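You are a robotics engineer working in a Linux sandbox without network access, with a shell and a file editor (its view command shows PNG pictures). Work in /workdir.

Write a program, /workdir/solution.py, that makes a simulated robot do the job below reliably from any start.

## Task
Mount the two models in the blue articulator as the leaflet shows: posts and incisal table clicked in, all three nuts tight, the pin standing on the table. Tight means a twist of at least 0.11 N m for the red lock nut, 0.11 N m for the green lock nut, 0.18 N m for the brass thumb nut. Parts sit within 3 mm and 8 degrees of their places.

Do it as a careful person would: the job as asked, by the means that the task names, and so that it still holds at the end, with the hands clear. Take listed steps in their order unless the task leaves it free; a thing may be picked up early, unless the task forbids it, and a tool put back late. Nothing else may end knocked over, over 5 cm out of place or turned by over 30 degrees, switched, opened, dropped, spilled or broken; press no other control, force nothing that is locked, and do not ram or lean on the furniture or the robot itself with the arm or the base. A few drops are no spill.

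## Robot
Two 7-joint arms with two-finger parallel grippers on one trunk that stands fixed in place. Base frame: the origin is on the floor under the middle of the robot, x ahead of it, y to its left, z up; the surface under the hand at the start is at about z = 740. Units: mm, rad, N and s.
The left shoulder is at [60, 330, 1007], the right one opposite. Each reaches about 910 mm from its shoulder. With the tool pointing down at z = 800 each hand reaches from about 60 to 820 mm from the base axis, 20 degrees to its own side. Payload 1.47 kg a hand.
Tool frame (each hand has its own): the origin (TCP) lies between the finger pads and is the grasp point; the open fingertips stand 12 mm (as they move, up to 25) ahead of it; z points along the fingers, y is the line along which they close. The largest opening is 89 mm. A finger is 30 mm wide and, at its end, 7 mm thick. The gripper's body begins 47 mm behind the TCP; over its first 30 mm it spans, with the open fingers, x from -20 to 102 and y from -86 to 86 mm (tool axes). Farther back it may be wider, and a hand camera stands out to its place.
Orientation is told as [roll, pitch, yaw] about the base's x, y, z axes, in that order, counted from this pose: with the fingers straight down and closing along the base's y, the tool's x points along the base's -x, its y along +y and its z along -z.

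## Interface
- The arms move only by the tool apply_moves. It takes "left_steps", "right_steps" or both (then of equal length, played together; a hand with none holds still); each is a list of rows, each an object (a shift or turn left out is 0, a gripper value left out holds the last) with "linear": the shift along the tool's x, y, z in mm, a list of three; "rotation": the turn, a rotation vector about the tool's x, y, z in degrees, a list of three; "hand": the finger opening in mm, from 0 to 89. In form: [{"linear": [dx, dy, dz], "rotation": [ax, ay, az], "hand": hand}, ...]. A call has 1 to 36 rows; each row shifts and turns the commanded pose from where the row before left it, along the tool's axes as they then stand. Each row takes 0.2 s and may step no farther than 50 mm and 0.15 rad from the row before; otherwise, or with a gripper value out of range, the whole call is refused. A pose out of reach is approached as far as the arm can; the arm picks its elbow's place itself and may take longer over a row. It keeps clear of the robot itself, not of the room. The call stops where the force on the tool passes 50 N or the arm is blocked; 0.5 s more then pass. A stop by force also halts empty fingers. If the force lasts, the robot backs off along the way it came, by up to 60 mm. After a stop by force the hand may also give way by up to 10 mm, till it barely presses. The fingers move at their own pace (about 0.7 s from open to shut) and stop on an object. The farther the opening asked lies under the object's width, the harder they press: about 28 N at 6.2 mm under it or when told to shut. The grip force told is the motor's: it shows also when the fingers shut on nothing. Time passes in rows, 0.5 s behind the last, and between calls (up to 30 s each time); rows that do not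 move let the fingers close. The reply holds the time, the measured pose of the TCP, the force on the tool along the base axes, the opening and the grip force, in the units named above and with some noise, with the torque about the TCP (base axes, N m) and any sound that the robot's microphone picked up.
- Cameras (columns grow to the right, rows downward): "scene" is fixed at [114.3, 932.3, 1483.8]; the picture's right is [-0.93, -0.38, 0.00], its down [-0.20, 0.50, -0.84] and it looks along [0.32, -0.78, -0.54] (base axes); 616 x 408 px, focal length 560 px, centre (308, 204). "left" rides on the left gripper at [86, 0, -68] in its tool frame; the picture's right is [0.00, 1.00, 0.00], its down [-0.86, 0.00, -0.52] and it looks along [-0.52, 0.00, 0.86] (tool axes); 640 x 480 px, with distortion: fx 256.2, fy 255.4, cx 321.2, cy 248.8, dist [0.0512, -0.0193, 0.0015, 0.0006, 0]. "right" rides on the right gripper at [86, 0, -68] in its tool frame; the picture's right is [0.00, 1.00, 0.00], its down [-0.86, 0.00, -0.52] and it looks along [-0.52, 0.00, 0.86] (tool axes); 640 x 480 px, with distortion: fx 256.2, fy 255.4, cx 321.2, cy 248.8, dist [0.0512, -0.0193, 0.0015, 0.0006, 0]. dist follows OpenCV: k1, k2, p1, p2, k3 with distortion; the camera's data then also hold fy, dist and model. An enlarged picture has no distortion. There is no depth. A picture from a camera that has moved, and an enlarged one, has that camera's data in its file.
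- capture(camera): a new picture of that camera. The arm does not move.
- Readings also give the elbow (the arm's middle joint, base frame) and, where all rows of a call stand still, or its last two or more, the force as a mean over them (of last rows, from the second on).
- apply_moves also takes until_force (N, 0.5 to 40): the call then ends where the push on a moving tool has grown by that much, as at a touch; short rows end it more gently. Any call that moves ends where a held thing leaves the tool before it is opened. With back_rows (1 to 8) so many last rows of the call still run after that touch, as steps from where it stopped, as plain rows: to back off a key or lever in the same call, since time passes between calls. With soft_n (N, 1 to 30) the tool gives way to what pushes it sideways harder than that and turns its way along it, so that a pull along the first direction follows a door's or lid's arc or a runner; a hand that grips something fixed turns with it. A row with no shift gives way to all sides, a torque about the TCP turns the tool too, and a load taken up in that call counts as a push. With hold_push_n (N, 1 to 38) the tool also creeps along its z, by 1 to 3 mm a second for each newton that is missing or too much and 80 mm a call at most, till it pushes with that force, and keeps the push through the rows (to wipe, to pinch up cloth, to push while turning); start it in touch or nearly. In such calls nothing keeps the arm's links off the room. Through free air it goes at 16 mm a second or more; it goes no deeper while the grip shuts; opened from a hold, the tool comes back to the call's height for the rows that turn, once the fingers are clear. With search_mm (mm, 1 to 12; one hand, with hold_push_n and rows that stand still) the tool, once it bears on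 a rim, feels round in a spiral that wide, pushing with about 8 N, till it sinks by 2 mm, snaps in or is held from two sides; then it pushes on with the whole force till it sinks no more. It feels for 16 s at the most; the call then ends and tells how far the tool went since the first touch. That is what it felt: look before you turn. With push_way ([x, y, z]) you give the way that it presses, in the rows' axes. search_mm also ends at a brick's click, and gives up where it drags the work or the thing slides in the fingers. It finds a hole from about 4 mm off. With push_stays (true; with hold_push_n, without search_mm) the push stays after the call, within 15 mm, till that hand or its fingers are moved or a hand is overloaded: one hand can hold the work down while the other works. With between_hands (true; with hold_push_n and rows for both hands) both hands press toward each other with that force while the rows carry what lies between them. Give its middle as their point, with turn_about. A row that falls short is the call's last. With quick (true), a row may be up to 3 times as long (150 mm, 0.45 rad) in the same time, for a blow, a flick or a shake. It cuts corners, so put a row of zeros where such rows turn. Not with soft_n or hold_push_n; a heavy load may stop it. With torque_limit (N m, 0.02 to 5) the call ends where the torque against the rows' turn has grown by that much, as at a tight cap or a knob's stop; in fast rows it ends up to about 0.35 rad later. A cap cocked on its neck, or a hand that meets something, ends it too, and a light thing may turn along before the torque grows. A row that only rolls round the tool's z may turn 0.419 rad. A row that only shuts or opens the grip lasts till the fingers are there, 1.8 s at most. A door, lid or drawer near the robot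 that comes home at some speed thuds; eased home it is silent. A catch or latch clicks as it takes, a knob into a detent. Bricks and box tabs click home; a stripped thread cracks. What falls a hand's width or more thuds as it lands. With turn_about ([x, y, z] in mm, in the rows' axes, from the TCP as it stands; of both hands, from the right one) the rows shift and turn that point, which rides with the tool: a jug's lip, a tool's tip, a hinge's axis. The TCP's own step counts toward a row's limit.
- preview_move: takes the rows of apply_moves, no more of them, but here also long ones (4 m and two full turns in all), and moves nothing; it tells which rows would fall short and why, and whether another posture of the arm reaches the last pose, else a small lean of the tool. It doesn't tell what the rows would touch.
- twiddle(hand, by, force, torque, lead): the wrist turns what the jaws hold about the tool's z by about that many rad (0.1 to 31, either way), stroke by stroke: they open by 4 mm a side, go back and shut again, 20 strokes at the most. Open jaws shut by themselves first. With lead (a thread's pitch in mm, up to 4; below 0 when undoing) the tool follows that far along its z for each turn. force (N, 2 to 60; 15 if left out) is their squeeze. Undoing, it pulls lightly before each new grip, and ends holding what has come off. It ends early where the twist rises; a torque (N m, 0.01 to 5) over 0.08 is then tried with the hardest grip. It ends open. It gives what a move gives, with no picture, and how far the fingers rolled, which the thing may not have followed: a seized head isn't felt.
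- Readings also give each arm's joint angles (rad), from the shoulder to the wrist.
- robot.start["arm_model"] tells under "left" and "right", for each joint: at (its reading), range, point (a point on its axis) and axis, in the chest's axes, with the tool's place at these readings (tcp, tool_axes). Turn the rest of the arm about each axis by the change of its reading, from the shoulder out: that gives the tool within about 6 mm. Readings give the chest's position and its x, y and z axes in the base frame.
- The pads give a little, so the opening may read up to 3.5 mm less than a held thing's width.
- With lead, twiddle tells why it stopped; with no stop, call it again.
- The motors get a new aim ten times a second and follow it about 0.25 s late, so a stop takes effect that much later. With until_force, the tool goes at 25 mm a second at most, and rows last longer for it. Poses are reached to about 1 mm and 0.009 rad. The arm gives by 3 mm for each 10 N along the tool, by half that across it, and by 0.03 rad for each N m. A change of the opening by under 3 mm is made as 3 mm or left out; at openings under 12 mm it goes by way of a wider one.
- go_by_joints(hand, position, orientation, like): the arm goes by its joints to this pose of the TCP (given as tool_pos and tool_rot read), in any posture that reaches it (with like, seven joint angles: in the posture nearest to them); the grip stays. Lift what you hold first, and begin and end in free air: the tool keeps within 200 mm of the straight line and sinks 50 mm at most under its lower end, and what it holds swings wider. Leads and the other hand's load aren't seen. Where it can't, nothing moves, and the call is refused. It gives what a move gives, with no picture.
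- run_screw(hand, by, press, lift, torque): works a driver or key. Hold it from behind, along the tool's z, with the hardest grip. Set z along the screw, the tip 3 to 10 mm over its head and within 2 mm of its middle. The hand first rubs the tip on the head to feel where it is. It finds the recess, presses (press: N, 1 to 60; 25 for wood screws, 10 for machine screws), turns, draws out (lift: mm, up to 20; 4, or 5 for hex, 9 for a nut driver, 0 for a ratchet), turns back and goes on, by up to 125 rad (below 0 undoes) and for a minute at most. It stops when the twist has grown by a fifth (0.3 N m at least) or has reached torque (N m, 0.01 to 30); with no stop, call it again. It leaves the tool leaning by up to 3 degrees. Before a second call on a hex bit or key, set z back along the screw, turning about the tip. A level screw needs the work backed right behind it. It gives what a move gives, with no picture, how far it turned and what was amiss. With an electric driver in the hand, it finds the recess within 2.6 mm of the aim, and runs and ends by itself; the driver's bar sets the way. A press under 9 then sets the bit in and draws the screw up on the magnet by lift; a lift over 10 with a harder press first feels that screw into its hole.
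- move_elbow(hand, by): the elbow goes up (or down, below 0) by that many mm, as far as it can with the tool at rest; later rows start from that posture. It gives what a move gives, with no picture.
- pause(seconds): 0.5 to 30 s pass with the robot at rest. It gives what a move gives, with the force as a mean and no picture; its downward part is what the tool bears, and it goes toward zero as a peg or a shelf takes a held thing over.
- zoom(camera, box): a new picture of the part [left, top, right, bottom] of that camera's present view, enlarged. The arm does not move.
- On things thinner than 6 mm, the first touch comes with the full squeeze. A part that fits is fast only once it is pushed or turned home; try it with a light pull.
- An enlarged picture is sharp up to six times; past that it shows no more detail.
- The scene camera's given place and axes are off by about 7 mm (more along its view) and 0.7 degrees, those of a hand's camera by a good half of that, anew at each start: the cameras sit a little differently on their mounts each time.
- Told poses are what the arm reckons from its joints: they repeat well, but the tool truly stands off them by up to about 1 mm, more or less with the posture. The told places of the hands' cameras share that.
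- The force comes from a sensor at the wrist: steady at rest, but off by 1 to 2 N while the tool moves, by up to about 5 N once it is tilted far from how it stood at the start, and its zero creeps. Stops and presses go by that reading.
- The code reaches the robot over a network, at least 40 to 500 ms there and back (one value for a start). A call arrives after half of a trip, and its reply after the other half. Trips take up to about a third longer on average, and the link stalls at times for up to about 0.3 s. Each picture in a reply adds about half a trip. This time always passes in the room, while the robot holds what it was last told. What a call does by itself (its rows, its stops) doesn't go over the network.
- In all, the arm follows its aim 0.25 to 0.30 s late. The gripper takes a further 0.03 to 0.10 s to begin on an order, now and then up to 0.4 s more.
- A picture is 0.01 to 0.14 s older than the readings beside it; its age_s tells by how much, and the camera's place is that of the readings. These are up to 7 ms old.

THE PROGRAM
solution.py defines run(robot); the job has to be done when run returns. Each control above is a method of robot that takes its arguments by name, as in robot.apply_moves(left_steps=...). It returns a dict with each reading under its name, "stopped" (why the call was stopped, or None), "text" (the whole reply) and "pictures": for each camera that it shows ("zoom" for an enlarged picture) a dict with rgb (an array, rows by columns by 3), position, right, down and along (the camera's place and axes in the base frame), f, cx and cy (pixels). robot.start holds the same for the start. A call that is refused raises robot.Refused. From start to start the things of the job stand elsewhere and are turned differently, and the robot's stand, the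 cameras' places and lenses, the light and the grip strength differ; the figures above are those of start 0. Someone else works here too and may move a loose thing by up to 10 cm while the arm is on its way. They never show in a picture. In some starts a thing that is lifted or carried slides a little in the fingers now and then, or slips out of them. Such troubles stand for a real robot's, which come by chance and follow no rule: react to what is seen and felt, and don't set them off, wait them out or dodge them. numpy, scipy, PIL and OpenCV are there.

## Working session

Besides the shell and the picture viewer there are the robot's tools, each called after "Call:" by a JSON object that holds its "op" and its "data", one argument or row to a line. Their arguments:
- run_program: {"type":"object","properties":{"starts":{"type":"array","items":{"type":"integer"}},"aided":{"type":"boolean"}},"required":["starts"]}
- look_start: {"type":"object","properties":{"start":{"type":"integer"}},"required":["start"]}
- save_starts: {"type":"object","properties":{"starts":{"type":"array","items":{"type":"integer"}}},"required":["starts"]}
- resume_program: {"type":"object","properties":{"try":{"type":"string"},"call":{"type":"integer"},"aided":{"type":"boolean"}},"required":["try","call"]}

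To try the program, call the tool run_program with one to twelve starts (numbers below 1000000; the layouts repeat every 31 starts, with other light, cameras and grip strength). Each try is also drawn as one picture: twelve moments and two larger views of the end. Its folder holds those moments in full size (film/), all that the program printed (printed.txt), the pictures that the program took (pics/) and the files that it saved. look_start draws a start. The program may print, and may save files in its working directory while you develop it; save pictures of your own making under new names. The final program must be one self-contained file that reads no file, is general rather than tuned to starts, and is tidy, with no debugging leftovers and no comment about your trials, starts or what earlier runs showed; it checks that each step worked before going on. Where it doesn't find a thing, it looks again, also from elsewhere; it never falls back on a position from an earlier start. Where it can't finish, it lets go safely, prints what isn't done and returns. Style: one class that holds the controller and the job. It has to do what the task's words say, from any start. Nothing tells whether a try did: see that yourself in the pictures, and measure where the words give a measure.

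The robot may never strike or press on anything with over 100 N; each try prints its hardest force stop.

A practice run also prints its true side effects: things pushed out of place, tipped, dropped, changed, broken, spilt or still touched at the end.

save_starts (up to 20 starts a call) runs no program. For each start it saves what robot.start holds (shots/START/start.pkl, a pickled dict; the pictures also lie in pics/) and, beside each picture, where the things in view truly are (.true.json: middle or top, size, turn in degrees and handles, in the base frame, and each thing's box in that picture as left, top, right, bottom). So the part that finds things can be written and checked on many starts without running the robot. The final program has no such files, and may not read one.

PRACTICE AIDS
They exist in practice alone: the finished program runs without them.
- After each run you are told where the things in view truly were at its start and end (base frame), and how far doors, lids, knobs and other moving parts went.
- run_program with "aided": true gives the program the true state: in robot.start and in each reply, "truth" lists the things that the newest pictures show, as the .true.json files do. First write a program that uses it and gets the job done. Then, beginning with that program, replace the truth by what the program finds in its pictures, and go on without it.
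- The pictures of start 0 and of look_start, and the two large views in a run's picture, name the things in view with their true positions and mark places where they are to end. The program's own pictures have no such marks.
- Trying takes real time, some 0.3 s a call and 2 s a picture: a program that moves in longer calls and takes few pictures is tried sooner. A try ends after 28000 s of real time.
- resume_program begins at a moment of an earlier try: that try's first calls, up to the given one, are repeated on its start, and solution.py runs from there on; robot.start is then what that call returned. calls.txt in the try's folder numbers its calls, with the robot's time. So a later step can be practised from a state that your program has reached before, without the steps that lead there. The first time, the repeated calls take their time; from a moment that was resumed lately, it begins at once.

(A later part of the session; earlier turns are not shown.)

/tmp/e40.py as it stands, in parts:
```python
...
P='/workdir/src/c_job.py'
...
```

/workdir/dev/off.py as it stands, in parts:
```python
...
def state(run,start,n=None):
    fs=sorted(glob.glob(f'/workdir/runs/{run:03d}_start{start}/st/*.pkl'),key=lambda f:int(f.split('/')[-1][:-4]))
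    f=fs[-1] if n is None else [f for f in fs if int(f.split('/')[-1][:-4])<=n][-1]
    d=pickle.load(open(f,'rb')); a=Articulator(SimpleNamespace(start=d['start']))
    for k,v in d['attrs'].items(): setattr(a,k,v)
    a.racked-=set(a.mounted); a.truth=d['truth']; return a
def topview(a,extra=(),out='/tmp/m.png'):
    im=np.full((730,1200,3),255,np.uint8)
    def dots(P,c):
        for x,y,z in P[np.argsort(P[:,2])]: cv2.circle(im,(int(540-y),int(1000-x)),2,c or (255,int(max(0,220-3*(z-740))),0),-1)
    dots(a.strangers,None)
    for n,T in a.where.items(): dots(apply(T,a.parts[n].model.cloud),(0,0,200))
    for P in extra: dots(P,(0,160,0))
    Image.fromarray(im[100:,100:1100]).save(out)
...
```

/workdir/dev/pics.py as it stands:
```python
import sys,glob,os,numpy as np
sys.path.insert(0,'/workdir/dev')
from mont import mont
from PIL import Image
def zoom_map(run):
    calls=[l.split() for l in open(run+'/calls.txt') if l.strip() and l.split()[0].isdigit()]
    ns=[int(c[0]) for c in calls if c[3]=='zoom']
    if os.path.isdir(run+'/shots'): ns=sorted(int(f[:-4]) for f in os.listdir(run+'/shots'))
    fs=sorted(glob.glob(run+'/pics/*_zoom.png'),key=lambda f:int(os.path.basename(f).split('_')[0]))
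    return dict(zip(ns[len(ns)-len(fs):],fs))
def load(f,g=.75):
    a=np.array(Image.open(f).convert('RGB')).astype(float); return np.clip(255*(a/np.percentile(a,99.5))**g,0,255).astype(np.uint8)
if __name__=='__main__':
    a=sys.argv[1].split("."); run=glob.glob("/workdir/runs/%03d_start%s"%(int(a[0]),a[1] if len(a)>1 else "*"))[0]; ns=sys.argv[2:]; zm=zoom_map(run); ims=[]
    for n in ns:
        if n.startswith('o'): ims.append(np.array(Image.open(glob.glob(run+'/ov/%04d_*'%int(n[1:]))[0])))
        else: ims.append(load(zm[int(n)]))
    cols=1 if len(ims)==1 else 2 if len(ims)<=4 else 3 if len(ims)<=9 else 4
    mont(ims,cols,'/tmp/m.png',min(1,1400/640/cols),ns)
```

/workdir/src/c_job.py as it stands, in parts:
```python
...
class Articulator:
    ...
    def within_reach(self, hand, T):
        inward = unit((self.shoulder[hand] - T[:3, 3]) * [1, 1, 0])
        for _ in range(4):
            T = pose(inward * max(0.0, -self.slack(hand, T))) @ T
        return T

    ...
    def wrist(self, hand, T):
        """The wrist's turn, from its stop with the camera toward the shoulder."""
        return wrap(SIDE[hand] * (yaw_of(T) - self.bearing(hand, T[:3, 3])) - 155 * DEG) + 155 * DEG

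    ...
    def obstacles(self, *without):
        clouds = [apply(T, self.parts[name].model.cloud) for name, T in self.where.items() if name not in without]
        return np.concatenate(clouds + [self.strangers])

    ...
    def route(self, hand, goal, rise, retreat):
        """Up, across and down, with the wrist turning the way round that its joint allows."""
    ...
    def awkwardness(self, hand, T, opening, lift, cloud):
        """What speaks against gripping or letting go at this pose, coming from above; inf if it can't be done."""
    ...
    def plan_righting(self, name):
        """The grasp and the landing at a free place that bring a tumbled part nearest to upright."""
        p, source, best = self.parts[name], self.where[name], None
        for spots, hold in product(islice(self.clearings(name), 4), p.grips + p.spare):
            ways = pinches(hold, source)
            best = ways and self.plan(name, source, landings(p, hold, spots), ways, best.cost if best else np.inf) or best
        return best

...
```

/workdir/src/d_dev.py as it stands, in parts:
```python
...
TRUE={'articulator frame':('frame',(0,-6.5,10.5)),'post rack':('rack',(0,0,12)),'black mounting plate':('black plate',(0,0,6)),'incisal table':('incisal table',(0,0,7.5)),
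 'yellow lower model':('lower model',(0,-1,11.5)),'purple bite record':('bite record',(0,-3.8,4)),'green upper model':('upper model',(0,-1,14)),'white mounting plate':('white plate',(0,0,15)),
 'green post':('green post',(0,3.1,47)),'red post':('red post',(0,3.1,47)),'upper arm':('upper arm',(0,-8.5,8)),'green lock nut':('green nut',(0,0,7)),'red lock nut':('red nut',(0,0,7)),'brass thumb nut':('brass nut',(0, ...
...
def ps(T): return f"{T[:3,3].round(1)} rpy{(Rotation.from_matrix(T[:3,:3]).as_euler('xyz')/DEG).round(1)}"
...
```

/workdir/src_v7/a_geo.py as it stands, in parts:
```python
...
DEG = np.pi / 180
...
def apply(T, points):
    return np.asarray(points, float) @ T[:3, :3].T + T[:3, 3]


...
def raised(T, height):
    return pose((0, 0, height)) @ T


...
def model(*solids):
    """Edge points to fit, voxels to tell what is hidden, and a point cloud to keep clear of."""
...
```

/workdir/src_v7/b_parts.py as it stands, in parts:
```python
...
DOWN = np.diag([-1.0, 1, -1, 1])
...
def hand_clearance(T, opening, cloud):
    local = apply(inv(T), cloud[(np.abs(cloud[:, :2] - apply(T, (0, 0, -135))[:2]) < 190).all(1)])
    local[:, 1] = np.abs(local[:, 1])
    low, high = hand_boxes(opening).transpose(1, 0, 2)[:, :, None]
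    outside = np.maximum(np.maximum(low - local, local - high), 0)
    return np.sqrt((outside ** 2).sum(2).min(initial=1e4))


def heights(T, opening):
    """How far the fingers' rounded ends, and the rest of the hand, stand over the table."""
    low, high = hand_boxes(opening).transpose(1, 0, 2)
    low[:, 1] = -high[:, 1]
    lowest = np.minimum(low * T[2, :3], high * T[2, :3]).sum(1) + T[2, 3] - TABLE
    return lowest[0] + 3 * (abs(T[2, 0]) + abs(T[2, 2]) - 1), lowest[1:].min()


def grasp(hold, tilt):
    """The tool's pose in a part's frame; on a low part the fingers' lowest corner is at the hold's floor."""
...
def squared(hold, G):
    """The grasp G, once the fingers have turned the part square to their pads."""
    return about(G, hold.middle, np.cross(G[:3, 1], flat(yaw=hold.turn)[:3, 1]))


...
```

```bash
cd /workdir; awk '/==== white plate/{f=1} f' runs/050_start193/log.txt | cut -c1-200 | head -20; echo; echo ==== 184; grep -nE "measure frame|!!|====|PICK|PUT|stopped|REFUSED" runs/050_start184/log.txt | awk -F: '$1>75' | cut -c1-170 | head -110
```

```text
==== white plate: call 216 t=380.4
PICK white plate left lean 0 hand lean 0 turn 105 cost 5
  #220 measure white plate 0.77 [594.2 196.9 739.7] rpy[-0.  -0.   0.3] d=[-0.9  0.3 -0.3] err[ 0.2  0.9 -0.3] 0
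!! pick failed white plate
==== white plate: call 226 t=400.9
PICK white plate left lean 0 hand lean 0 turn 75 cost 4
  #228 measure white plate 0.07 [599.2 195.5 740. ] rpy[0.  0.  5.6] d=[ 5.  -1.3 -0. ] err[ 13.2 -54.5  -0. ] 6
  #229 measure white plate 0.07 [584.8 193.7 740. ] rpy[-0.  -0.  -8.8] d=[-9.4 -3.1  0. ] err[ -1.2 -56.3   0. ] -9
!! survey ['white plate']
  #233 measure white plate 0.76 [586.9 251.  738.9] rpy[-0.  -0.2  0.2] d=[-1.1 -1.  -1.1] err[ 0.9  1.  -1.1] 0
!! pick failed white plate
==== white plate: call 233 t=409.8
!! aside white plate

==== 184
76:==== lower model: call 165 t=271.0
77:PICK lower model left lean 0 hand lean 0 turn 270 cost 5
80:  #180 measure frame 0.85 [613.9 -66.  740.4] rpy[  0.   -0.2 -18.3] d=[-0.2  0.7  0.4] err[-0.1 -0.2  0.9] -0
82:   #188 t=312.8 l  until_force=5 [618.0, -55.5, 784.2] F [0.1, 0.1, 0.5] w 62.0 | stopped in row 9 (left hand): TOUCH; 
87:  #194 measure frame 0.82 [613.8 -65.8 740.4] rpy[ -0.   -0.2 -18.3] d=[-0.2  0.1  0.4] err[-0.2 -0.   0.9] -0
89:==== bite record: call 195 t=321.9
90:PICK bite record right lean 0 hand lean 0 turn 270 cost 4
93:  #208 measure frame 0.75 [613.5 -66.7 740.3] rpy[ -0.2  -0.  -18.5] d=[-0.  -0.9  0.3] err[-0.5 -0.9  0.8] -0
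95:   #213 t=354.7 r  until_force=5 [617.7, -56.1, 802.0] F [-0.2, 0.1, 0.5] w 64.0 | stopped in row 10 (right hand): TOUCH; 
100:  #219 measure frame 0.71 [613.8 -66.5 740.6] rpy[ -0.2  -0.  -18.5] d=[0.2 0.3 0.6] err[-0.3 -0.6  1.1] -0
102:==== upper model: call 220 t=363.7
103:PICK upper model right lean 0 hand lean 0 turn 270 cost 3
106:  #231 measure frame 0.74 [613.6 -66.7 740. ] rpy[ -0.1  -0.1 -18.4] d=[-0.1 -0.3  0. ] err[-0.5 -0.8  0.5] -0
108:   #236 t=390.2 r  until_force=5 [617.6, -55.8, 817.8] F [-0.3, 0.4, 0.3] w 62.0 | stopped in row 11 (right hand): TOUCH; 
113:  #242 measure frame 0.76 [613.5 -66.4 740.3] rpy[ -0.1  -0.2 -18.4] d=[-0.2  0.2  0.3] err[-0.6 -0.5  0.8] -0
115:==== white plate: call 243 t=399.6
116:PICK white plate right lean 0 hand lean 0 turn 270 cost 3
119:  #254 measure frame 0.75 [613.8 -66.9 740. ] rpy[ -0.1  -0.2 -18.4] d=[ 0.4 -0.4 -0. ] err[-0.3 -1.1  0.5] -0
121:   #261 t=428.0 r  until_force=5 [614.1, -66.6, 833.4] F [-0.2, 0.7, 0.2] w 52.0 | stopped in row 10 (right hand): TOUCH; 
126:  #267 measure frame 0.71 [613.6 -66.7 740. ] rpy[ -0.1  -0.1 -18.4] d=[-0.2  0.2  0. ] err[-0.5 -0.8  0.5] -0
128:==== green post: call 268 t=437.0
129:!! aside green post
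130:PICK green post left lean 4 hand lean 4 turn 180 cost 14
132:!! pick failed green post
133:==== green post: call 280 t=459.9
134:!! aside green post
135:PICK green post left lean 4 hand lean 4 turn 270 cost 13
137:!! held green post 0.67 20mm 1deg
140:   #291 t=477.6 l  until_force=4 [747.0, 163.8, 837.5] F [0.2, -0.3, -0.1] w 14.0 | stopped in row 8 (left hand): TOUCH; 
141:==== green post: call 295 t=483.8
142:!! aside green post
143:PICK green post left lean 8 hand lean 8 turn 180 cost 14
147:  PUT DOWN [450. -40. 740.] rpy[  0.   0. -60.] lean 0 hand lean 8
148:!! DROP green post 0.3
149:==== hunt green post: call 308 t=504.9
151:!! hunt green post True lean 90
153:==== green post: call 329 t=547.8
154:!! aside green post
155:PICK green post left lean 90 hand lean 0 turn 180 cost 263
157:  PUT DOWN [363.8  39.2 746.9] rpy[60. 90.  0.] lean 90 hand lean 0
160:   #343 t=602.8 l  until_force=4 [371.3, 25.2, 767.2] F [0.2, -0.1, 0.1] w 14.0 | stopped in row 9 (left hand): TOUCH; 
162:==== hunt green post: call 347 t=609.2
164:!! hunt green post True lean 90
166:==== green post: call 370 t=658.1
167:PICK green post right lean 24 hand lean 66 turn 0 cost 76
170:   #379 t=702.9 r  until_force=6 [406.9, -31.9, 763.0] F [-0.5, 1.7, -1.3] w 36.8 | stopped in row 9 (right hand): TOUCH; 
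171:!! pick failed green post
172:==== green post: call 380 t=705.0
173:PICK green post right lean 36 hand lean 54 turn 0 cost 96
177:  #394 measure frame 0.71 [613.2 -66.1 740.3] rpy[ -0.2   0.1 -18.5] d=[-0.6  0.4  0.3] err[-0.9 -0.3  0.8] -0
179:   #403 t=745.3 r  until_force=5 [659.3, -25.5, 829.6] F [-0.1, 1.1, -1.0] w 26.0 | stopped in row 13 (right hand): TOUCH; 
185:   #415 t=769.7 r  until_force=5 [673.0, -33.1, 851.0] F [-0.8, 0.1, 1.0] w 7.5 | stopped in row 15 (right hand): TOUCH; 
191:  #422 measure frame 0.74 [613.3 -66.4 739.9] rpy[  0.1   0.1 -18.5] d=[ 0.2 -0.2 -0.1] err[-0.7 -0.6  0.4] -0
192:  #423 measure frame 0.73 [613.3 -66.3 739.8] rpy[  0.1   0.1 -18.5] d=[-0.   0.  -0.2] err[-0.8 -0.5  0.3] -0
194:==== red post: call 424 t=782.1
195:PICK red post left lean 8 hand lean 8 turn 270 cost 27
200:  #439 measure frame 0.77 [613.9 -66.  740.7] rpy[ -0.   -0.2 -18.3] d=[0.4 0.5 0.7] err[-0.2 -0.2  1.2] -0
202:   #443 t=817.4 l  until_force=5 [585.7, -4.9, 817.8] F [-0.5, -0.6, 0.0] w 14.0 | stopped in row 20 (left hand): TOUCH; 
208:   #455 t=839.2 l  until_force=5 [586.9, -4.5, 852.4] F [-0.3, -0.6, 0.7] w 7.5 | stopped in row 15 (left hand): TOUCH; 
214:  #462 measure frame 0.71 [614.  -66.  740.7] rpy[ -0.1  -0.1 -18.3] d=[0.1 0.1 0.7] err[-0.1 -0.1  1.2] -0
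215:  #463 measure frame 0.71 [614.1 -65.9 740.9] rpy[ -0.1  -0.1 -18.3] d=[0.  0.1 0.9] err[ 0.  -0.   1.4] -0
217:==== upper arm: call 464 t=851.7
218:PICK upper arm right lean 0 hand lean 0 turn 90 cost 10
221:  #479 measure frame 0.69 [614.  -66.5 740.2] rpy[  0.1  -0.  -18.5] d=[ 0.1 -0.6  0.2] err[-0.  -0.7  0.7] -1
224:   #489 t=896.5 r  until_force=5 [614.3, -64.1, 843.8] F [-0.2, 0.0, 0.3] w 34.0 | stopped in row 10 (right hand): TOUCH; 
229:  #495 measure frame 0.71 [614.  -66.4 740.1] rpy[  0.   -0.1 -18.5] d=[-0.1  0.   0.1] err[-0.1 -0.6  0.6] -1
231:==== green nut: call 496 t=905.8
232:!! aside green nut
233:PICK green nut right lean 8 hand lean 8 turn 225 cost 15
235:  PUT DOWN [470. -40. 740.] rpy[ 0.  0. 30.] lean 0 hand lean 8
236:!! DROP green nut 0.5
237:==== hunt green nut: call 509 t=935.5
239:!! hunt green nut True lean 0
241:!! review
242:  #534 measure frame 0.11 [609.5 -64.5 740.1] rpy[  0.    0.  -12.9] d=[-4.8  0.4  0.1] err[ 34.1 -13.8   0.6] 30
243:  #535 measure frame 0.13 [627.5 -51.2 739.9] rpy[-0.  -0.   2.2] d=[ 7.9 18.7 -0.1] err[53.7 -0.7  0.4] 45
244:  #536 measure frame 0.48 [577.6 -52.9 740.3] rpy[  0.1  -0.2 -42.9] d=[-38.8   1.3   0.3] err[-0.8 -0.6  0.8] 0
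246:!! does not sit upper arm
247:==== hunt upper arm: call 537 t=1006.9
251:!! hunt upper arm False lean 0
253:!! survey ['upper arm']
254:==== hunt upper arm: call 606 t=1229.3
257:!! hunt upper arm False lean 0
259:==== hunt upper arm: call 639 t=1331.6
263:!! hunt upper arm False lean 0
265:==== hunt upper arm: call 685 t=1519.3
266:!! hunt upper arm False lean 0
268:==== hunt upper arm: call 696 t=1563.1
269:!! hunt upper arm False lean 0
271:==== hunt upper arm: call 708 t=1589.5
273:!! hunt upper arm False lean 0
275:==== hunt upper arm: call 729 t=1636.2
276:!! hunt upper arm False lean 0
278:==== hunt upper arm: call 739 t=1676.1
282:!! hunt upper arm False lean 0
284:!! survey ['upper arm']
```

```bash
cd /workdir && export OMP_NUM_THREADS=1 && cat > /tmp/w2.py <<'E'
import sys; sys.path.insert(0,'/workdir/dev')
from off import *
a=state(50,193); print(ps(a.where['white plate']))
for n,t in a.truth.items():
    if n not in TRUE and np.hypot(*(np.array(t['centre'][:2])-(586,250)))<170: print(n,t['centre'],t.get('size'))
pl=a.where.pop('white plate'); P=apply(pl,a.parts['white plate'].model.cloud)
d=cKDTree(P[:,:2]).query(a.strangers[:,:2])[0]; print(np.sort(d)[:10].round(1)); print(a.strangers[d<12].round())
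topview(a,[P])
E
python3 /tmp/w2.py; sed -n '/^def relief/,/^def /p' src/a_geo.py
```

```text
[586.9 251.  740. ] rpy[0.  0.  0.2]
small steel ring [549.0, 295.0, 767.0] [34.0, 34.0, 54.0]
yellow silicone ring [634.0, 295.0, 767.0] [45.0, 45.0, 54.0]
[ 9.2  9.2  9.2  9.2  9.2  9.2  9.2  9.2 11.4 11.4]
[[558. 270. 800.]
 [612. 276. 800.]
 [618. 270. 800.]
 [558. 270. 743.]
 [612. 276. 743.]
 [618. 270. 743.]
 [558. 270. 752.]
 [612. 276. 752.]
 [618. 270. 752.]
 [558. 270. 761.]
 [612. 276. 761.]
 [618. 270. 761.]
 [558. 270. 770.]
 [612. 276. 770.]
 [618. 270. 770.]
 [558. 270. 779.]
 [612. 276. 779.]
 [618. 270. 779.]
 [558. 270. 788.]
 [612. 276. 788.]
 [618. 270. 788.]
 [558. 270. 797.]
 [612. 276. 797.]
 [618. 270. 797.]]
def relief(views, known):
    """Points on whatever else stands on the table; known are the (model, pose) pairs to leave out.

    Space is empty where a view sees table through it. Wide things are taken for leaflets that lean back.
    Next to the robot, where the fingers hide patches of the table, only its edge counts.
    """
    levels = np.arange(0, 55, 6)
    empty = np.zeros(GRID.shape[:2] + levels.shape, bool)
    for view in views:
        even = ndimage.morphological_gradient(view.tones[..., 0], 3) < 0.13
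        bare = cover(view, ndimage.binary_opening(painted(view, 'table') & even, np.ones((9, 9))), known, 1)
        empty |= np.dstack([from_above(view, bare, level) > 0.5 for level in levels])
    taken = ndimage.binary_opening(~empty[..., 0], np.ones((3, 3)))
    taken &= (GRID[..., 0] > 360) | (taken.mean(1, keepdims=True) > 0.8)
    heights = ndimage.maximum_filter(taken * 6.0 * np.cumprod(~empty, 2).sum(2), 7) * taken
    heights = ndimage.grey_closing(heights, 7)
    wide = ndimage.maximum_filter(ndimage.minimum_filter(taken, 31), 31) & (GRID[..., 0] > 500)
    behind = np.zeros(GRID.shape[1])
    for row in range(len(GRID)):
        behind = (behind + CELL) * wide[row]
        heights[row] = np.where(wide[row], 1.38 * behind + 3, heights[row])
    heights, places = heights[::2, ::2], GRID[::2, ::2]
    lowest = ndimage.minimum_filter(heights, 3)
    layers = [(heights > z) & (lowest < z) for z in range(3, 300, 9)]
    return np.concatenate([np.c_[places[heights > 0], TABLE + heights[heights > 0]]] + [
        np.c_[places[wall], np.full(wall.sum(), TABLE + 3.0 + 9 * k)] for k, wall in enumerate(layers)])
```

View /tmp/m.png

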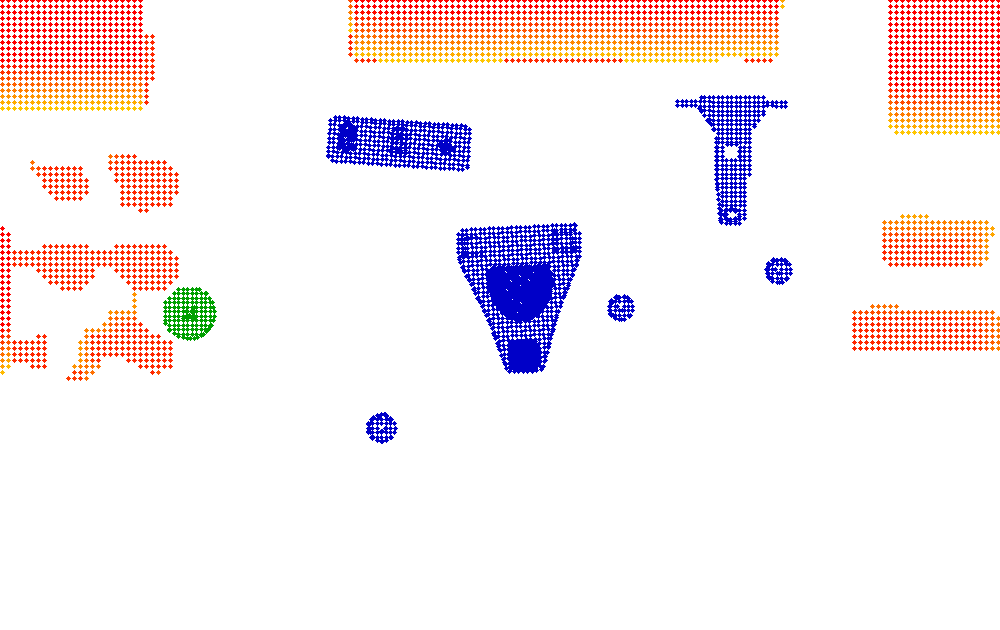

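```bash
cd /workdir && export OMP_NUM_THREADS=1 && cat > /tmp/w3.py <<'E'
import sys; sys.path.insert(0,'/workdir/dev')
from off import *
a=state(50,193); n='white plate'; p=a.parts[n]; cl=a.obstacles(n)
for hold in p.grips:
    r=[]
    for tilt in (0,16,32,48,60):
        T=a.where[n]@grasp(hold,tilt*DEG); r.append('%5.1f/%5.1f'%(min(hand_clearance(raised(T,h),hold.gape+4,cl) for h in (0,8,20,40)),a.awkwardness('left',T,hold.gape+4,40,cl)))
    print(round(hold.turn/DEG),*r)
E
python3 /tmp/w3.py; grep -E "#(50[5-9]|51[0-9]|52[0-9]|53[0-3]) " runs/050_start184/all.txt | cut -c1-200
```

```text
0   0.0/  inf   0.0/  inf   0.0/  inf   0.0/  inf   0.0/  inf
15   0.0/  inf   0.0/  inf   0.0/  inf   0.0/  inf   0.0/  inf
30   0.0/  inf   0.0/  inf   0.0/  inf   0.0/  inf   0.0/  inf
45   0.0/  inf   0.0/  inf   0.0/  inf   0.0/  inf   0.0/  inf
60   0.0/  inf   0.0/  inf   0.0/  inf   0.0/  inf   0.0/  inf
75   0.0/  inf   0.0/  inf   0.0/  inf   0.0/  inf   0.0/  inf
90   0.0/  inf   0.0/  inf   0.0/  inf   0.0/  inf   0.0/  inf
105   0.0/  inf   0.0/  inf   0.0/  inf   0.0/  inf   0.0/  inf
120   0.0/  inf   0.0/  inf   0.0/  inf   0.0/  inf   0.0/  inf
135   0.0/  inf   0.0/  inf   0.0/  inf   0.0/  inf   0.0/  inf
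150   0.0/  inf   0.0/  inf   0.0/  inf   0.0/  inf   0.0/  inf
165   0.0/  inf   0.0/  inf   0.0/  inf   0.0/  inf   0.0/  inf
180   0.0/  inf   0.0/  inf   0.0/  inf   0.0/  inf   0.0/  inf
195   0.0/  inf   0.0/  inf   0.0/  inf   0.0/  inf   0.0/  inf
210   0.0/  inf   0.0/  inf   0.0/  inf   0.0/  inf   0.0/  inf
225   0.0/  inf   0.0/  inf   0.0/  inf   0.0/  inf   0.0/  inf
240   0.0/  inf   0.0/  inf   0.0/  inf   0.0/  inf   0.0/  inf
255   0.0/  inf   0.0/  inf   0.0/  inf   0.0/  inf   0.0/  inf
270   0.0/  inf   0.0/  inf   0.0/  inf   0.0/  inf   0.2/  inf
285   0.0/  inf   0.0/  inf   0.0/  inf   0.0/  inf   0.0/  inf
300   0.0/  inf   0.0/  inf   0.0/  inf   0.0/  inf   0.0/  inf
315   0.0/  inf   0.0/  inf   0.0/  inf   0.0/  inf   0.0/  inf
330   0.0/  inf   0.0/  inf   0.0/  inf   0.0/  inf   0.0/  inf
345   0.0/  inf   0.0/  inf   0.0/  inf   0.0/  inf   0.0/  inf
   #505 t=929.5 r  [624.3, -110.0, 829.9] F [2.6, -4.1, -1.2] w 24.8 |  M [-0.06, -0.01, 0.03] [ 0.3  0.5  0.1  1.8  0.   0.7 -0.5]
   #506 t=930.7 r  [622.9, -108.1, 830.2] F [2.3, -5.7, -0.9] w 24.8 |  M [-0.04, -0.03, 0.05] [ 0.3  0.5  0.1  1.8  0.   0.7 -0.5]
   #507 t=932.7 r  [623.0, -109.6, 829.6] F [1.0, -2.5, -2.1] w 49.2 |  M [-0.07, -0.05, 0.0] [ 0.3  0.5  0.1  1.8  0.   0.7 -0.4]
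   #508 t=934.3 r  [623.1, -107.6, 830.6] F [-0.2, 0.3, -1.0] w 0.0 |  M [-0.04, -0.05, -0.02] [ 0.3  0.5  0.1  1.8  0.   0.7 -0.5]
   #509 t=935.5 r  [623.1, -107.6, 830.7] F [-0.2, 0.2, -1.1] w 0.0 |  M [-0.02, -0.05, -0.02] [ 0.3  0.5  0.1  1.8  0.   0.7 -0.5]
   #510 t=940.5 r  [556.3, -105.4, 916.7] F [-0.1, 0.2, -1.0] w 88.8 |  M [-0.05, -0.07, -0.02] [ 0.1  0.2  0.4  2.1 -0.3  0.7 -2.4]
   #511 t=941.7 r  [558.0, -109.6, 917.7] F [0.0, 0.1, -1.2] w 88.8 |  M [-0.02, -0.04, -0.01] [ 0.1  0.2  0.4  2.1 -0.3  0.7 -2.4]
   #513 t=944.9 r  [626.4, -126.5, 928.0] F [-0.3, 0.2, -0.9] w 88.8 |  M [-0.01, -0.04, -0.03] [ 0.1  0.5  0.3  1.5  0.   1.2 -1.7]
   #515 t=948.1 r  [628.9, -94.4, 927.7] F [-0.4, 0.2, -0.1] w 88.8 |  M [-0.03, -0.05, -0.02] [ 0.3  0.5  0.1  1.4 -0.   1.2 -0.5]
   #517 t=951.7 r  [578.7, -86.1, 921.9] F [0.1, 0.3, -0.8] w 88.8 |  M [-0.06, -0.03, -0.02] [ 0.7  0.3 -0.2  1.9 -0.3  0.8  1.2]
   #519 t=955.9 r  [623.4, -157.5, 922.3] F [-0.4, 0.4, -0.8] w 88.8 |  M [-0.04, -0.07, -0.03] [ 0.5  0.4 -0.3  1.7  0.3  1.1  1.7]
   #521 t=965.4 r  [644.6, -169.4, 877.8] F [0.0, 0.2, -0.5] w 88.8 |  M [-0.04, -0.03, -0.01] [ 0.   0.4  0.4  1.8 -0.5  0.8 -2.1]
   #522 t=966.8 r  [645.9, -170.7, 875.4] F [0.1, 0.2, -0.9] w 88.8 |  M [-0.04, -0.03, -0.01] [-0.1  0.4  0.4  1.8 -0.4  0.7 -2.4]
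   #524 t=970.0 r  [680.9, -199.5, 875.8] F [-0.4, 0.2, -0.7] w 88.8 |  M [-0.02, -0.07, -0.03] [-0.1  0.7  0.3  1.3 -0.   1.2 -1.7]
   #526 t=973.1 r  [668.1, -173.1, 878.0] F [-0.4, 0.1, -0.2] w 88.8 |  M [-0.02, -0.06, -0.02] [ 0.2  0.6  0.1  1.4 -0.   1.1 -0.5]
   #528 t=976.7 r  [634.1, -143.0, 868.6] F [0.1, 0.0, -0.5] w 88.8 |  M [-0.03, -0.02, -0.01] [ 0.7  0.4 -0.3  1.9 -0.2  0.7  1.1]
   #530 t=981.0 r  [675.7, -190.3, 877.5] F [-0.1, 0.5, -0.9] w 88.8 |  M [-0.06, -0.03, -0.03] [ 0.4  0.6 -0.3  1.5  0.4  1.   1.7]
   #532 t=1005.1 r  [619.1, -83.2, 930.7] F [-0.1, -0.2, -0.5] w 88.8 |  M [0.01, -0.03, 0.0] [ 0.2  0.4  0.4  1.7 -0.4  1.  -1.9]
   #533 t=1006.9 r  [612.6, -71.0, 936.6] F [0.0, 0.0, -1.1] w 88.8 |  M [-0.01, -0.05, -0.01] [ 0.1  0.4  0.5  1.8 -0.4  0.8 -2.4]
```

```bash
cd /workdir && awk '/DROP green nut/{f=1} f' runs/050_start185/log.txt | cut -c1-190 | head -64
```

```text
!! DROP green nut 1.0
   #609 t=1439.1 r  [651.9, -155.4, 908.2] F [0.2, 0.7, -1.9] w 49.9 | heard: thud
==== hunt green nut: call 611 t=1442.6
  #630 any way 5 shots 0.56 [ 643.8 -183.4  752.7] rpy[ 90.    0.8 163.7] from [ 648. -179.  748.]
!! hunt green nut True lean 90
  hunted [ 643.8 -183.4  752.7] rpy[ 90.    0.8 163.7]  err[-0.2  0.3 -0.3] tilt 90 real 42
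!! set_in failed green nut
!! review
  #635 measure frame 0.75 [608.6 -89.3 740.1] rpy[  -0.     0.1 -108.4] d=[ 0.4 -0.4  0.1] err[-1.5  0.7  0.6] 1
  #636 measure upper arm 0.77 [609.6 -89.7 817. ] rpy[  -0.    -0.  -108.4] d=[0.  1.1 0.5] err[-1.4  1.   0. ] 1
==== green nut: call 636 t=1520.3
!! aside green nut
PICK green nut right lean 149 hand lean 59 turn 75 cost 315
  #639 measure green nut 0.80 [ 644.5 -183.7  752.4] rpy[ 90.2   0.8 163.9] d=[-0.7 -0.3 -0.1] err[ 0.4  0.  -0.6] tilt 90
   #642 t=1545.2 r  until_force=6 [642.3, -185.0, 769.9] F [-0.2, 0.7, -0.9] w 35.6 | stopped in row 9 (right hand): TOUCH; 
!! pick failed green nut
!! review
  #645 measure frame 0.71 [608.9 -89.3 740.1] rpy[  -0.     0.1 -108.4] d=[-0.1  0.2  0.1] err[-1.3  0.7  0.6] 1
  #646 measure upper arm 0.77 [609.7 -89.7 817.1] rpy[  -0.    -0.1 -108.4] d=[0.1 0.9 0.6] err[-1.3  1.   0.1] 1
==== green nut: call 646 t=1553.0
!! aside green nut
PICK green nut right lean 149 hand lean 60 turn 90 cost 328
  #648 measure green nut 0.84 [ 644.1 -183.7  752.5] rpy[ 90.2   0.8 163.9] d=[-0.4 -0.2 -0.2] err[ 0.1 -0.  -0.6] tilt 90
  PUT DOWN [ 430.  -107.   752.2] rpy[ 80.  -0. 180.] lean 80 hand lean 70
  #656 held green nut 0.93 change [-0.4 -0.2  0.5] rpy[0.  1.5 0. ] w=24.8 err[0.6 0.8 0.6] tilt 80
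  approach -0.6,0.1 -1.1,0.2 -0.2,0.2
   #660 t=1594.8 r  until_force=4 [429.6, -111.2, 766.0] F [0.5, 0.6, -0.9] w 24.5 | stopped in row 9 (right hand): TOUCH; 
  touch [0.  0.2 0.2] 0.2
==== hunt green nut: call 664 t=1602.2
   #665 t=1603.5 r move_elbow by=150 [429.7, -112.2, 835.9] F [0.3, 0.6, -1.6] w 88.7 | right hand out of reach, approached as far as the arm can: row 1 [-0.7  0.4  0.8  2.5  1.3  1.  -2.7]
   #673 t=1621.9 r move_elbow by=150 [434.9, -85.6, 931.6] F [0.4, 0.3, -1.7] w 88.7 | right hand out of reach, approached as far as the arm can: row 1 [-0.7 -0.1  1.2  2.2  0.1  1.  -0.6]
   #677 t=1632.0 r move_elbow by=150 [379.6, -86.4, 925.7] F [0.2, 0.3, -1.6] w 88.7 | right hand out of reach, approached as far as the arm can: row 1 [ 0.1 -0.4  0.7  2.6 -0.1  0.7  1. ]
  #689 any way 5 shots 0.53 [ 424.4 -103.5  753.2] rpy[ 90.6  -5.4 179.4] from [424. -96. 749.]
!! hunt green nut True lean 91
  hunted [ 424.4 -103.5  753.2] rpy[ 90.6  -5.4 179.4]  err[-1.5  0.5  0.1] tilt 90 real 47
==== green nut: call 691 t=1666.3
!! aside green nut
PICK green nut left lean 37 hand lean 54 turn 255 cost 70
  #695 measure green nut 0.69 [ 425.1 -104.7  753.3] rpy[ 91.6  -5.4 179.4] d=[-0.7  0.1 -1.2] err[-0.8 -0.7  0.1] tilt 90
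!! fly short 22 mm
   #698 t=1714.4 l  until_force=6 [426.8, -98.1, 826.8] F [0.7, 0.8, 1.5] w 39.7 | stopped in row 3 (left hand): TOUCH; 
!! pick failed green nut
==== green nut: call 699 t=1716.6
!! aside green nut
PICK green nut left lean 49 hand lean 42 turn 270 cost 68
   #700 t=1747.8 l move_elbow by=150 [426.3, -97.5, 886.1] F [0.9, 0.9, 1.1] w 35.3 | left hand out of reach, approached as far as the arm can: row 1 [ 0.4  0.3  0.3  2.2  1.5  0.7 -2.4]
  #703 measure green nut 0.74 [ 424.8 -104.6  752.7] rpy[ 90.6  -5.4 179.7] d=[-0.4 -0.5 -1. ] err[-1.2 -0.6 -0.4] tilt 90
!! fly short 19 mm
   #706 t=1763.1 l  until_force=6 [426.2, -101.0, 826.3] F [4.6, -0.2, 3.7] w 37.2 | stopped in row 3 (left hand): TOUCH; 
!! pick failed green nut
==== green nut: call 707 t=1765.4
!! aside green nut
PICK green nut left lean 26 hand lean 66 turn 255 cost 72
   #708 t=1796.6 l move_elbow by=150 [424.5, -99.8, 884.5] F [1.1, 1.1, 1.2] w 36.0 | left hand out of reach, approached as far as the arm can: row 1 [ 0.4  0.2  0.4  2.2  1.3  0.3 -1.9]
  #712 measure green nut 0.74 [ 424.9 -104.1  752.5] rpy[ 90.3  -5.4 179.5] d=[-0.6 -0.6 -0.6] err[-1.  -0.1 -0.5] tilt 90
!! fly short 27 mm
   #715 t=1814.4 l  until_force=6 [425.5, -99.2, 828.2] F [1.2, 1.0, 2.2] w 37.2 | stopped in row 3 (left hand): TOUCH; 
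!! pick failed green nut
==== green nut: call 716 t=1816.8
!! aside green nut
PICK green nut left lean 30 hand lean 61 turn 270 cost 72
   #717 t=1848.0 l move_elbow by=150 [426.0, -98.2, 887.4] F [1.2, 1.1, 1.3] w 36.0 | left hand out of reach, approached as far as the arm can: row 1 [ 0.4  0.3  0.2  2.2  1.7  0.9 -2.6]
  #720 measure green nut 0.34 [ 426.5 -101.6  752.5] rpy[ 91.7  -5.4 179.8] d=[-2.1 -0.5  2. ] err[ 0.5  2.4 -0.7] tilt 90
!! fly short 32 mm
```

```bash
cd /workdir && grep -E "#(69[1-9]|70[0-9]) " runs/050_start185/all.txt | cut -c1-330; grep -n "measure frame" runs/050_start185/log.txt | tail -3 | cut -c1-170; echo; grep -E "#(20[2-7]) " runs/050_start182/all.txt | cut -c1-330; echo;  grep -E "#(11[89]|12[0-4]) " runs/050_start183/all.txt | cut -c1-330; ls runs/050_start185/film | head -20
```

```text
   #692 t=1702.2 r  [461.7, -529.7, 987.8] F [0.6, 0.7, -1.7] w 88.7 |  M [-0.12, 0.1, 0.02] [-0.4 -0.1 -0.   2.1  0.   1.1 -1.5]
   #693 t=1703.7 r  [461.7, -529.5, 987.8] F [0.5, 0.6, -1.8] w 88.7 |  M [-0.11, 0.09, 0.02] [-0.4 -0.1 -0.   2.1  0.   1.1 -1.5]
   #694 t=1708.7 l  [425.2, -86.3, 842.8] F [1.3, 1.3, 1.4] w 88.7 |  M [0.0, 0.03, -0.17] [ 0.4  0.3  0.3  2.2  1.5  0.7 -2.4]
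   #696 t=1711.4 l  [429.5, -85.1, 844.2] F [5.1, 1.6, 2.7] w 36.0 |  M [0.01, -0.05, -0.18] [ 0.4  0.3  0.3  2.2  1.5  0.7 -2.4]
   #697 t=1712.9 l  [426.1, -96.9, 827.5] F [2.6, -6.5, 31.0] w 38.1 |  M [0.52, -0.78, -0.21] [ 0.4  0.4  0.3  2.2  1.6  0.6 -2.5]
   #698 t=1714.4 l  until_force=6 [426.8, -98.1, 826.8] F [0.7, 0.8, 1.5] w 39.7 | stopped in row 3 (left hand): TOUCH;  M [0.06, -0.02, -0.11] [ 0.4  0.4  0.3  2.2  1.6  0.6 -2.6]
   #699 t=1716.6 l  [426.2, -97.3, 886.1] F [0.9, 1.0, 1.1] w 35.3 |  M [0.01, 0.01, -0.13] [ 0.4  0.3  0.3  2.2  1.5  0.7 -2.4]
   #700 t=1747.8 l move_elbow by=150 [426.3, -97.5, 886.1] F [0.9, 0.9, 1.1] w 35.3 | left hand out of reach, approached as far as the arm can: row 1 M [0.01, 0.02, -0.14] [ 0.4  0.3  0.3  2.2  1.5  0.7 -2.4]
   #701 t=1752.8 l  [459.3, 529.6, 987.1] F [0.7, 0.7, 1.6] w 35.3 |  M [-0.09, 0.11, 0.01] [-0.3 -0.1 -0.1  2.1 -0.   1.1 -1.5]
   #702 t=1757.7 l  [424.0, -89.7, 844.6] F [1.1, 1.5, 1.5] w 88.7 |  M [-0.07, 0.08, -0.15] [ 0.4  0.3  0.4  2.2  1.4  0.3 -2. ]
   #704 t=1760.2 l  [429.6, -87.2, 846.8] F [7.0, 2.5, 2.8] w 37.2 |  M [0.04, -0.02, -0.17] [ 0.4  0.3  0.4  2.2  1.4  0.3 -2. ]
   #705 t=1761.7 l  [423.7, -99.6, 825.7] F [5.0, -5.7, 25.5] w 38.1 |  M [0.51, -0.51, -0.37] [ 0.4  0.4  0.4  2.2  1.6  0.3 -2.2]
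   #706 t=1763.1 l  until_force=6 [426.2, -101.0, 826.3] F [4.6, -0.2, 3.7] w 37.2 | stopped in row 3 (left hand): TOUCH;  M [0.0, 0.11, -0.32] [ 0.4  0.4  0.4  2.2  1.6  0.3 -2.2]
   #707 t=1765.4 l  [424.4, -99.7, 884.5] F [1.1, 0.9, 0.8] w 36.0 |  M [-0.05, 0.08, -0.15] [ 0.4  0.2  0.4  2.2  1.3  0.3 -1.9]
   #708 t=1796.6 l move_elbow by=150 [424.5, -99.8, 884.5] F [1.1, 1.1, 1.2] w 36.0 | left hand out of reach, approached as far as the arm can: row 1 M [-0.02, 0.1, -0.15] [ 0.4  0.2  0.4  2.2  1.3  0.3 -1.9]
   #709 t=1801.5 l  [461.7, 529.9, 986.8] F [0.8, 0.1, 1.9] w 36.0 |  M [0.0, 0.13, 0.0] [-0.3 -0.1 -0.2  2.1 -0.   1.1 -1.5]
279:  #598 measure frame 0.72 [609.2 -89.1 739.2] rpy[   0.1    0.1 -108.4] d=[ 0.1 -1.5 -0.8] err[-1.   1.  -0.3] 1
292:  #635 measure frame 0.75 [608.6 -89.3 740.1] rpy[  -0.     0.1 -108.4] d=[ 0.4 -0.4  0.1] err[-1.5  0.7  0.6] 1
301:  #645 measure frame 0.71 [608.9 -89.3 740.1] rpy[  -0.     0.1 -108.4] d=[-0.1  0.2  0.1] err[-1.3  0.7  0.6] 1

   #202 t=373.9 l  [544.6, 124.4, 772.7] F [0.1, -0.1, 0.9] w 62.1 |  M [0.01, -0.05, -0.01] [ 0.   0.5  0.4  2.  -0.3  0.7 -0.9]
   #203 t=375.2 l  [544.6, 124.4, 772.7] F [-0.6, 0.0, 1.6] w 62.1 |  M [0.05, 0.0, 0.0] [ 0.   0.5  0.4  2.  -0.3  0.7 -0.9]
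   #204 t=376.9 l  [544.6, 124.3, 812.9] F [0.0, 0.2, -0.8] w 62.1 |  M [-0.05, 0.0, -0.02] [ 0.   0.4  0.4  2.  -0.2  0.8 -1. ]
   #205 t=378.7 l  [556.7, 66.0, 833.4] F [-0.1, 0.3, 0.2] w 0.0 | stopped in row 5 (left hand): the held thing left the tool; the commanded pose is now the measured one M [-0.02, -0.01, -0.01] [ 0.2  0.5  0.3  1.8 -0.2  0.9 -0.4]
   #206 t=380.1 l  [557.0, 65.9, 833.9] F [-0.2, 0.1, 0.3] w 0.0 |  M [-0.02, -0.04, -0.01] [ 0.2  0.5  0.3  1.8 -0.2  0.9 -0.4]
   #207 t=384.8 l  [485.8, 79.1, 924.5] F [-0.4, -0.6, 0.1] w 88.8 |  M [0.08, -0.05, 0.01] [-0.  -0.   0.6  2.3 -0.2  0.7 -2.5]

   #118 t=264.8 r  until_force=6 [516.3, -128.7, 776.3] F [-0.1, 0.2, 0.3] w 64.0 |  M [-0.04, -0.02, 0.0] [ 0.1  0.4  0.3  2.1 -0.2  0.6  0.3]
   #119 t=267.0 r  [516.2, -128.6, 776.5] F [-0.1, 0.3, 0.4] w 51.6 |  M [-0.06, -0.03, 0.0] [ 0.1  0.4  0.3  2.1 -0.2  0.6  0.3]
   #120 t=268.4 r  [516.2, -128.6, 776.5] F [0.0, 0.1, 0.4] w 51.6 |  M [-0.03, 0.0, 0.0] [ 0.1  0.4  0.3  2.1 -0.2  0.6  0.3]
   #121 t=270.2 r  [516.9, -128.5, 816.5] F [0.4, 0.4, -0.1] w 51.6 |  M [-0.06, 0.06, 0.0] [ 0.1  0.3  0.3  2.1 -0.1  0.7  0.2]
   #122 t=272.3 r  [449.6, -103.0, 818.9] F [0.4, 0.3, 0.1] w 0.0 | stopped in row 7 (right hand): the held thing left the tool; the commanded pose is now the measured one M [-0.05, 0.05, 0.01] [ 0.3  0.2  0.3  2.3 -0.1  0.7  1. ]
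   #123 t=273.7 r  [449.7, -102.9, 819.0] F [0.4, 0.1, 0.3] w 0.0 |  M [-0.01, 0.05, 0.01] [ 0.3  0.2  0.3  2.3 -0.1  0.7  1. ]
   #124 t=280.9 r  [381.7, -112.6, 921.8] F [0.1, 0.2, 0.4] w 88.8 |  M [-0.03, 0.01, 0.0] [ 0.4 -0.4  0.2  2.6 -0.1  0.7 -2.5]
00_0s.png
01_53s.png
02_109s.png
03_179s.png
04_309s.png
05_511s.png
06_833s.png
07_1070s.png
08_1347s.png
09_1661s.png
10_2049s.png
11_2383s.png
```

View /workdir/runs/050_start185/film.png

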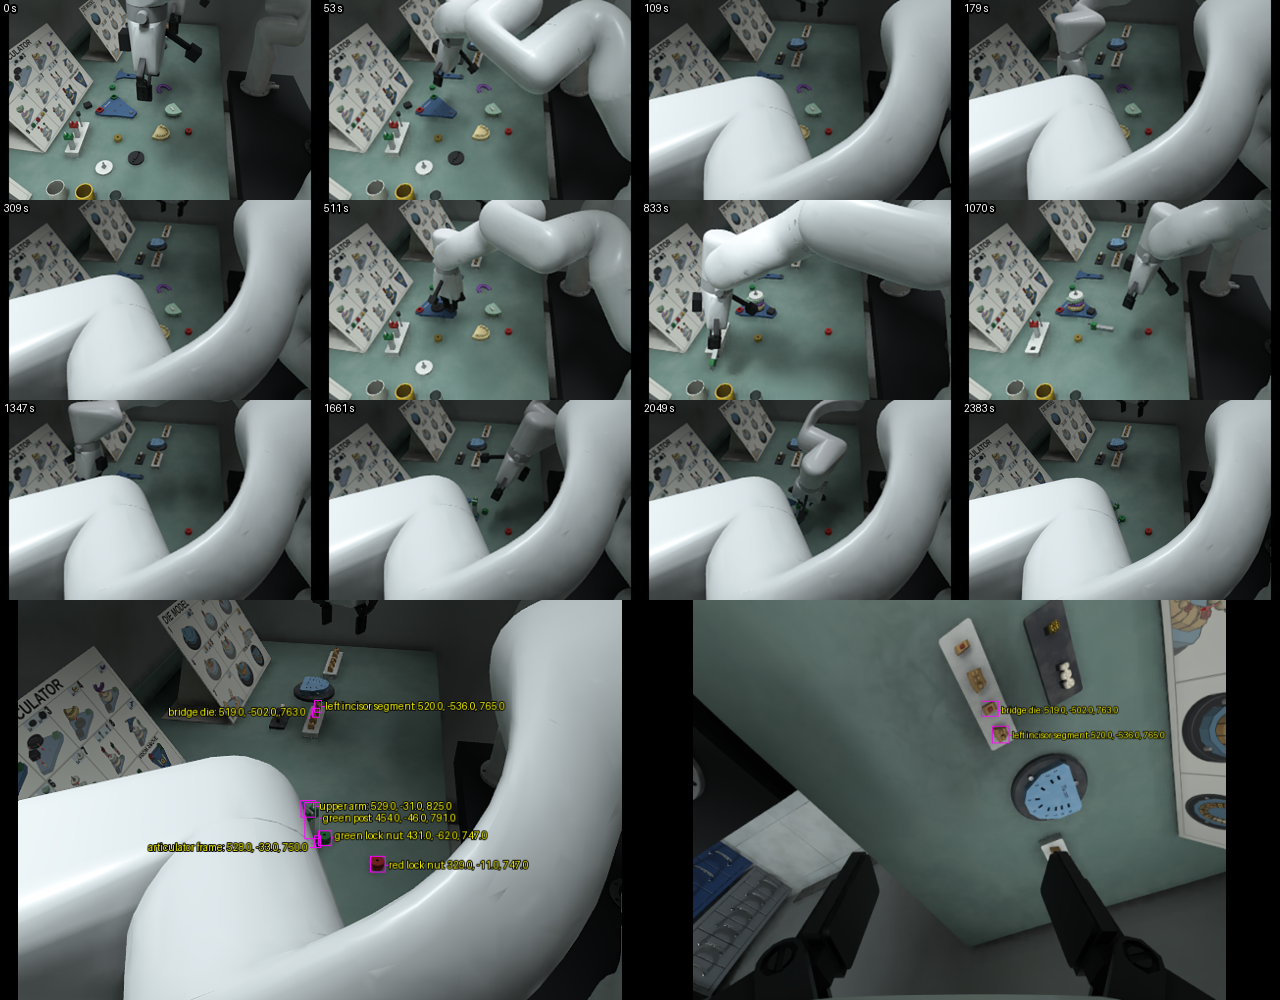

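```bash
cd /workdir && export OMP_NUM_THREADS=1; grep -E "#(64[7-9]|65[0-9]) " runs/050_start185/all.txt | cut -c1-230; cat > /tmp/w4.py <<'E'
import sys; sys.path.insert(0,'/workdir/dev')
from off import *
a=state(50,185,646); n='green nut'; pl=a.plan_righting(n); h=pl.hand
S=raised(a.where[n]@pl.grasp,40); G=a.within_reach(h,raised(pl.target@squared(pl.hold,pl.grasp),55)); print(h,ps(S@DOWN),ps(G@DOWN),'z',S[:3,2].round(2),G[:3,2].round(2),'x',S[:3,0].round(2),G[:3,0].round(2))
a.where.pop(n); cloud=a.obstacles(); a.aim[h]=S
print('wrist',a.wrist(h,S)/DEG,a.wrist(h,G)/DEG)
a.reading[h+'_joint angles']=list(a.reading[h+'_joint angles'][:6])+[a.wrist(h,S)-np.pi+15*DEG]
for rise,ret in ((0, 0), (1, 0), (30, 0), (60, 0), (95, 0), (60, 70), (130, 0), (110, 80), (170, 130)):
    P=a.route(h,G,rise,ret); print(rise,ret,len(P),[int(min(hand_clearance(T,25,cloud),*heights(T,25))) for T in P])
for n in (656,): 
    d=pickle.load(open('/workdir/runs/050_start185/shots/656.pkl','rb')); print(d['truth']['articulator frame'])
E
python3 /tmp/w4.py
```

```text
   #647 t=1570.2 r  [645.4, -185.5, 841.2] F [0.0, 0.7, -1.7] w 88.7 |  M [0.16, -0.01, 0.01] [-0.6  0.7  0.6  1.8  0.9  0.9 -2.1]
   #649 t=1572.7 r  [645.5, -185.5, 841.3] F [0.1, 0.7, -1.6] w 35.6 |  M [0.14, 0.0, 0.01] [-0.6  0.7  0.6  1.8  0.9  0.9 -2.1]
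   #650 t=1574.2 r  [645.6, -185.3, 805.9] F [0.1, 0.6, -1.6] w 35.6 |  M [0.15, -0.01, 0.01] [-0.5  0.8  0.6  1.8  0.9  0.9 -2.2]
   #651 t=1577.0 r  until_force=6 [645.8, -185.1, 766.6] F [0.4, 1.1, -0.4] w 35.6 |  M [0.11, -0.03, 0.03] [-0.5  0.9  0.6  1.7  0.9  0.8 -2.2]
   #652 t=1578.8 r  [645.7, -185.3, 766.6] F [0.2, 0.4, -1.0] w 24.8 |  M [0.08, 0.01, 0.03] [-0.5  0.9  0.6  1.7  0.9  0.8 -2.2]
   #653 t=1580.4 r  [645.7, -185.3, 766.6] F [0.0, 0.0, -1.3] w 24.8 |  M [0.1, 0.0, 0.03] [-0.5  0.9  0.6  1.7  0.9  0.8 -2.2]
   #654 t=1582.3 r  [645.0, -185.3, 806.4] F [0.1, 0.7, -1.6] w 24.8 |  M [0.14, -0.01, 0.01] [-0.5  0.8  0.6  1.8  0.9  0.9 -2.2]
   #655 t=1584.9 r  [429.3, -110.4, 821.0] F [0.3, 0.3, -1.5] w 24.8 |  M [0.17, 0.02, 0.06] [-0.8  0.5  0.9  2.5  1.3  0.9 -2.7]
   #657 t=1587.0 r  [429.0, -111.3, 820.9] F [0.3, 0.5, -1.4] w 24.8 |  M [0.15, 0.02, 0.04] [-0.8  0.5  0.9  2.5  1.3  0.9 -2.7]
   #658 t=1590.5 r  until_force=7 [428.5, -111.2, 777.8] F [0.3, 0.7, -1.3] w 24.8 |  M [0.13, 0.02, 0.04] [-0.7  0.7  0.8  2.4  1.3  0.8 -2.8]
   #659 t=1592.0 r  until_force=7 [429.4, -111.2, 775.7] F [0.3, 0.6, -1.2] w 24.8 |  M [0.12, 0.02, 0.05] [-0.7  0.7  0.8  2.4  1.3  0.8 -2.8]
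right [ 645.7 -185.1  806.6] rpy[  -7.5   59.9 -105. ] [ 430.  -110.7  820.8] rpy[ -0.  70. -90.] z [ 0.1   0.86 -0.5 ] [-0.    0.94 -0.34] x [0.13 0.48 0.87] [0.   0.34 0.94]
wrist 112.41287685043028 120.64828288310078
0 0 6 [0, 18, 32, 34, 55, 59]
1 0 8 [0, 0, 22, 32, 34, 57, 60, 59]
30 0 9 [2, 12, 6, 34, 41, 43, 62, 89, 59]
60 0 10 [9, 27, 29, 48, 55, 55, 71, 98, 89, 59]
95 0 12 [9, 26, 58, 58, 74, 80, 78, 90, 100, 99, 90, 59]
60 70 11 [9, 27, 30, 47, 68, 82, 85, 100, 98, 89, 59]
130 0 14 [9, 26, 57, 91, 92, 100, 100, 100, 100, 100, 100, 100, 90, 59]
110 80 14 [6, 21, 43, 72, 74, 89, 100, 100, 100, 100, 100, 100, 91, 59]
170 130 20 [9, 27, 59, 94, 100, 100, 100, 100, 100, 100, 100, 100, 100, 100, 100, 100, 100, 100, 91, 59]
{'name': 'articulator frame', 'centre': [514.0, -20.0, 750.0], 'size': [122.0, 145.0, 21.0], 'yaw': 172.0, 'tilt': 0, 'foot_top_z': [740.0, 761.0]}
```

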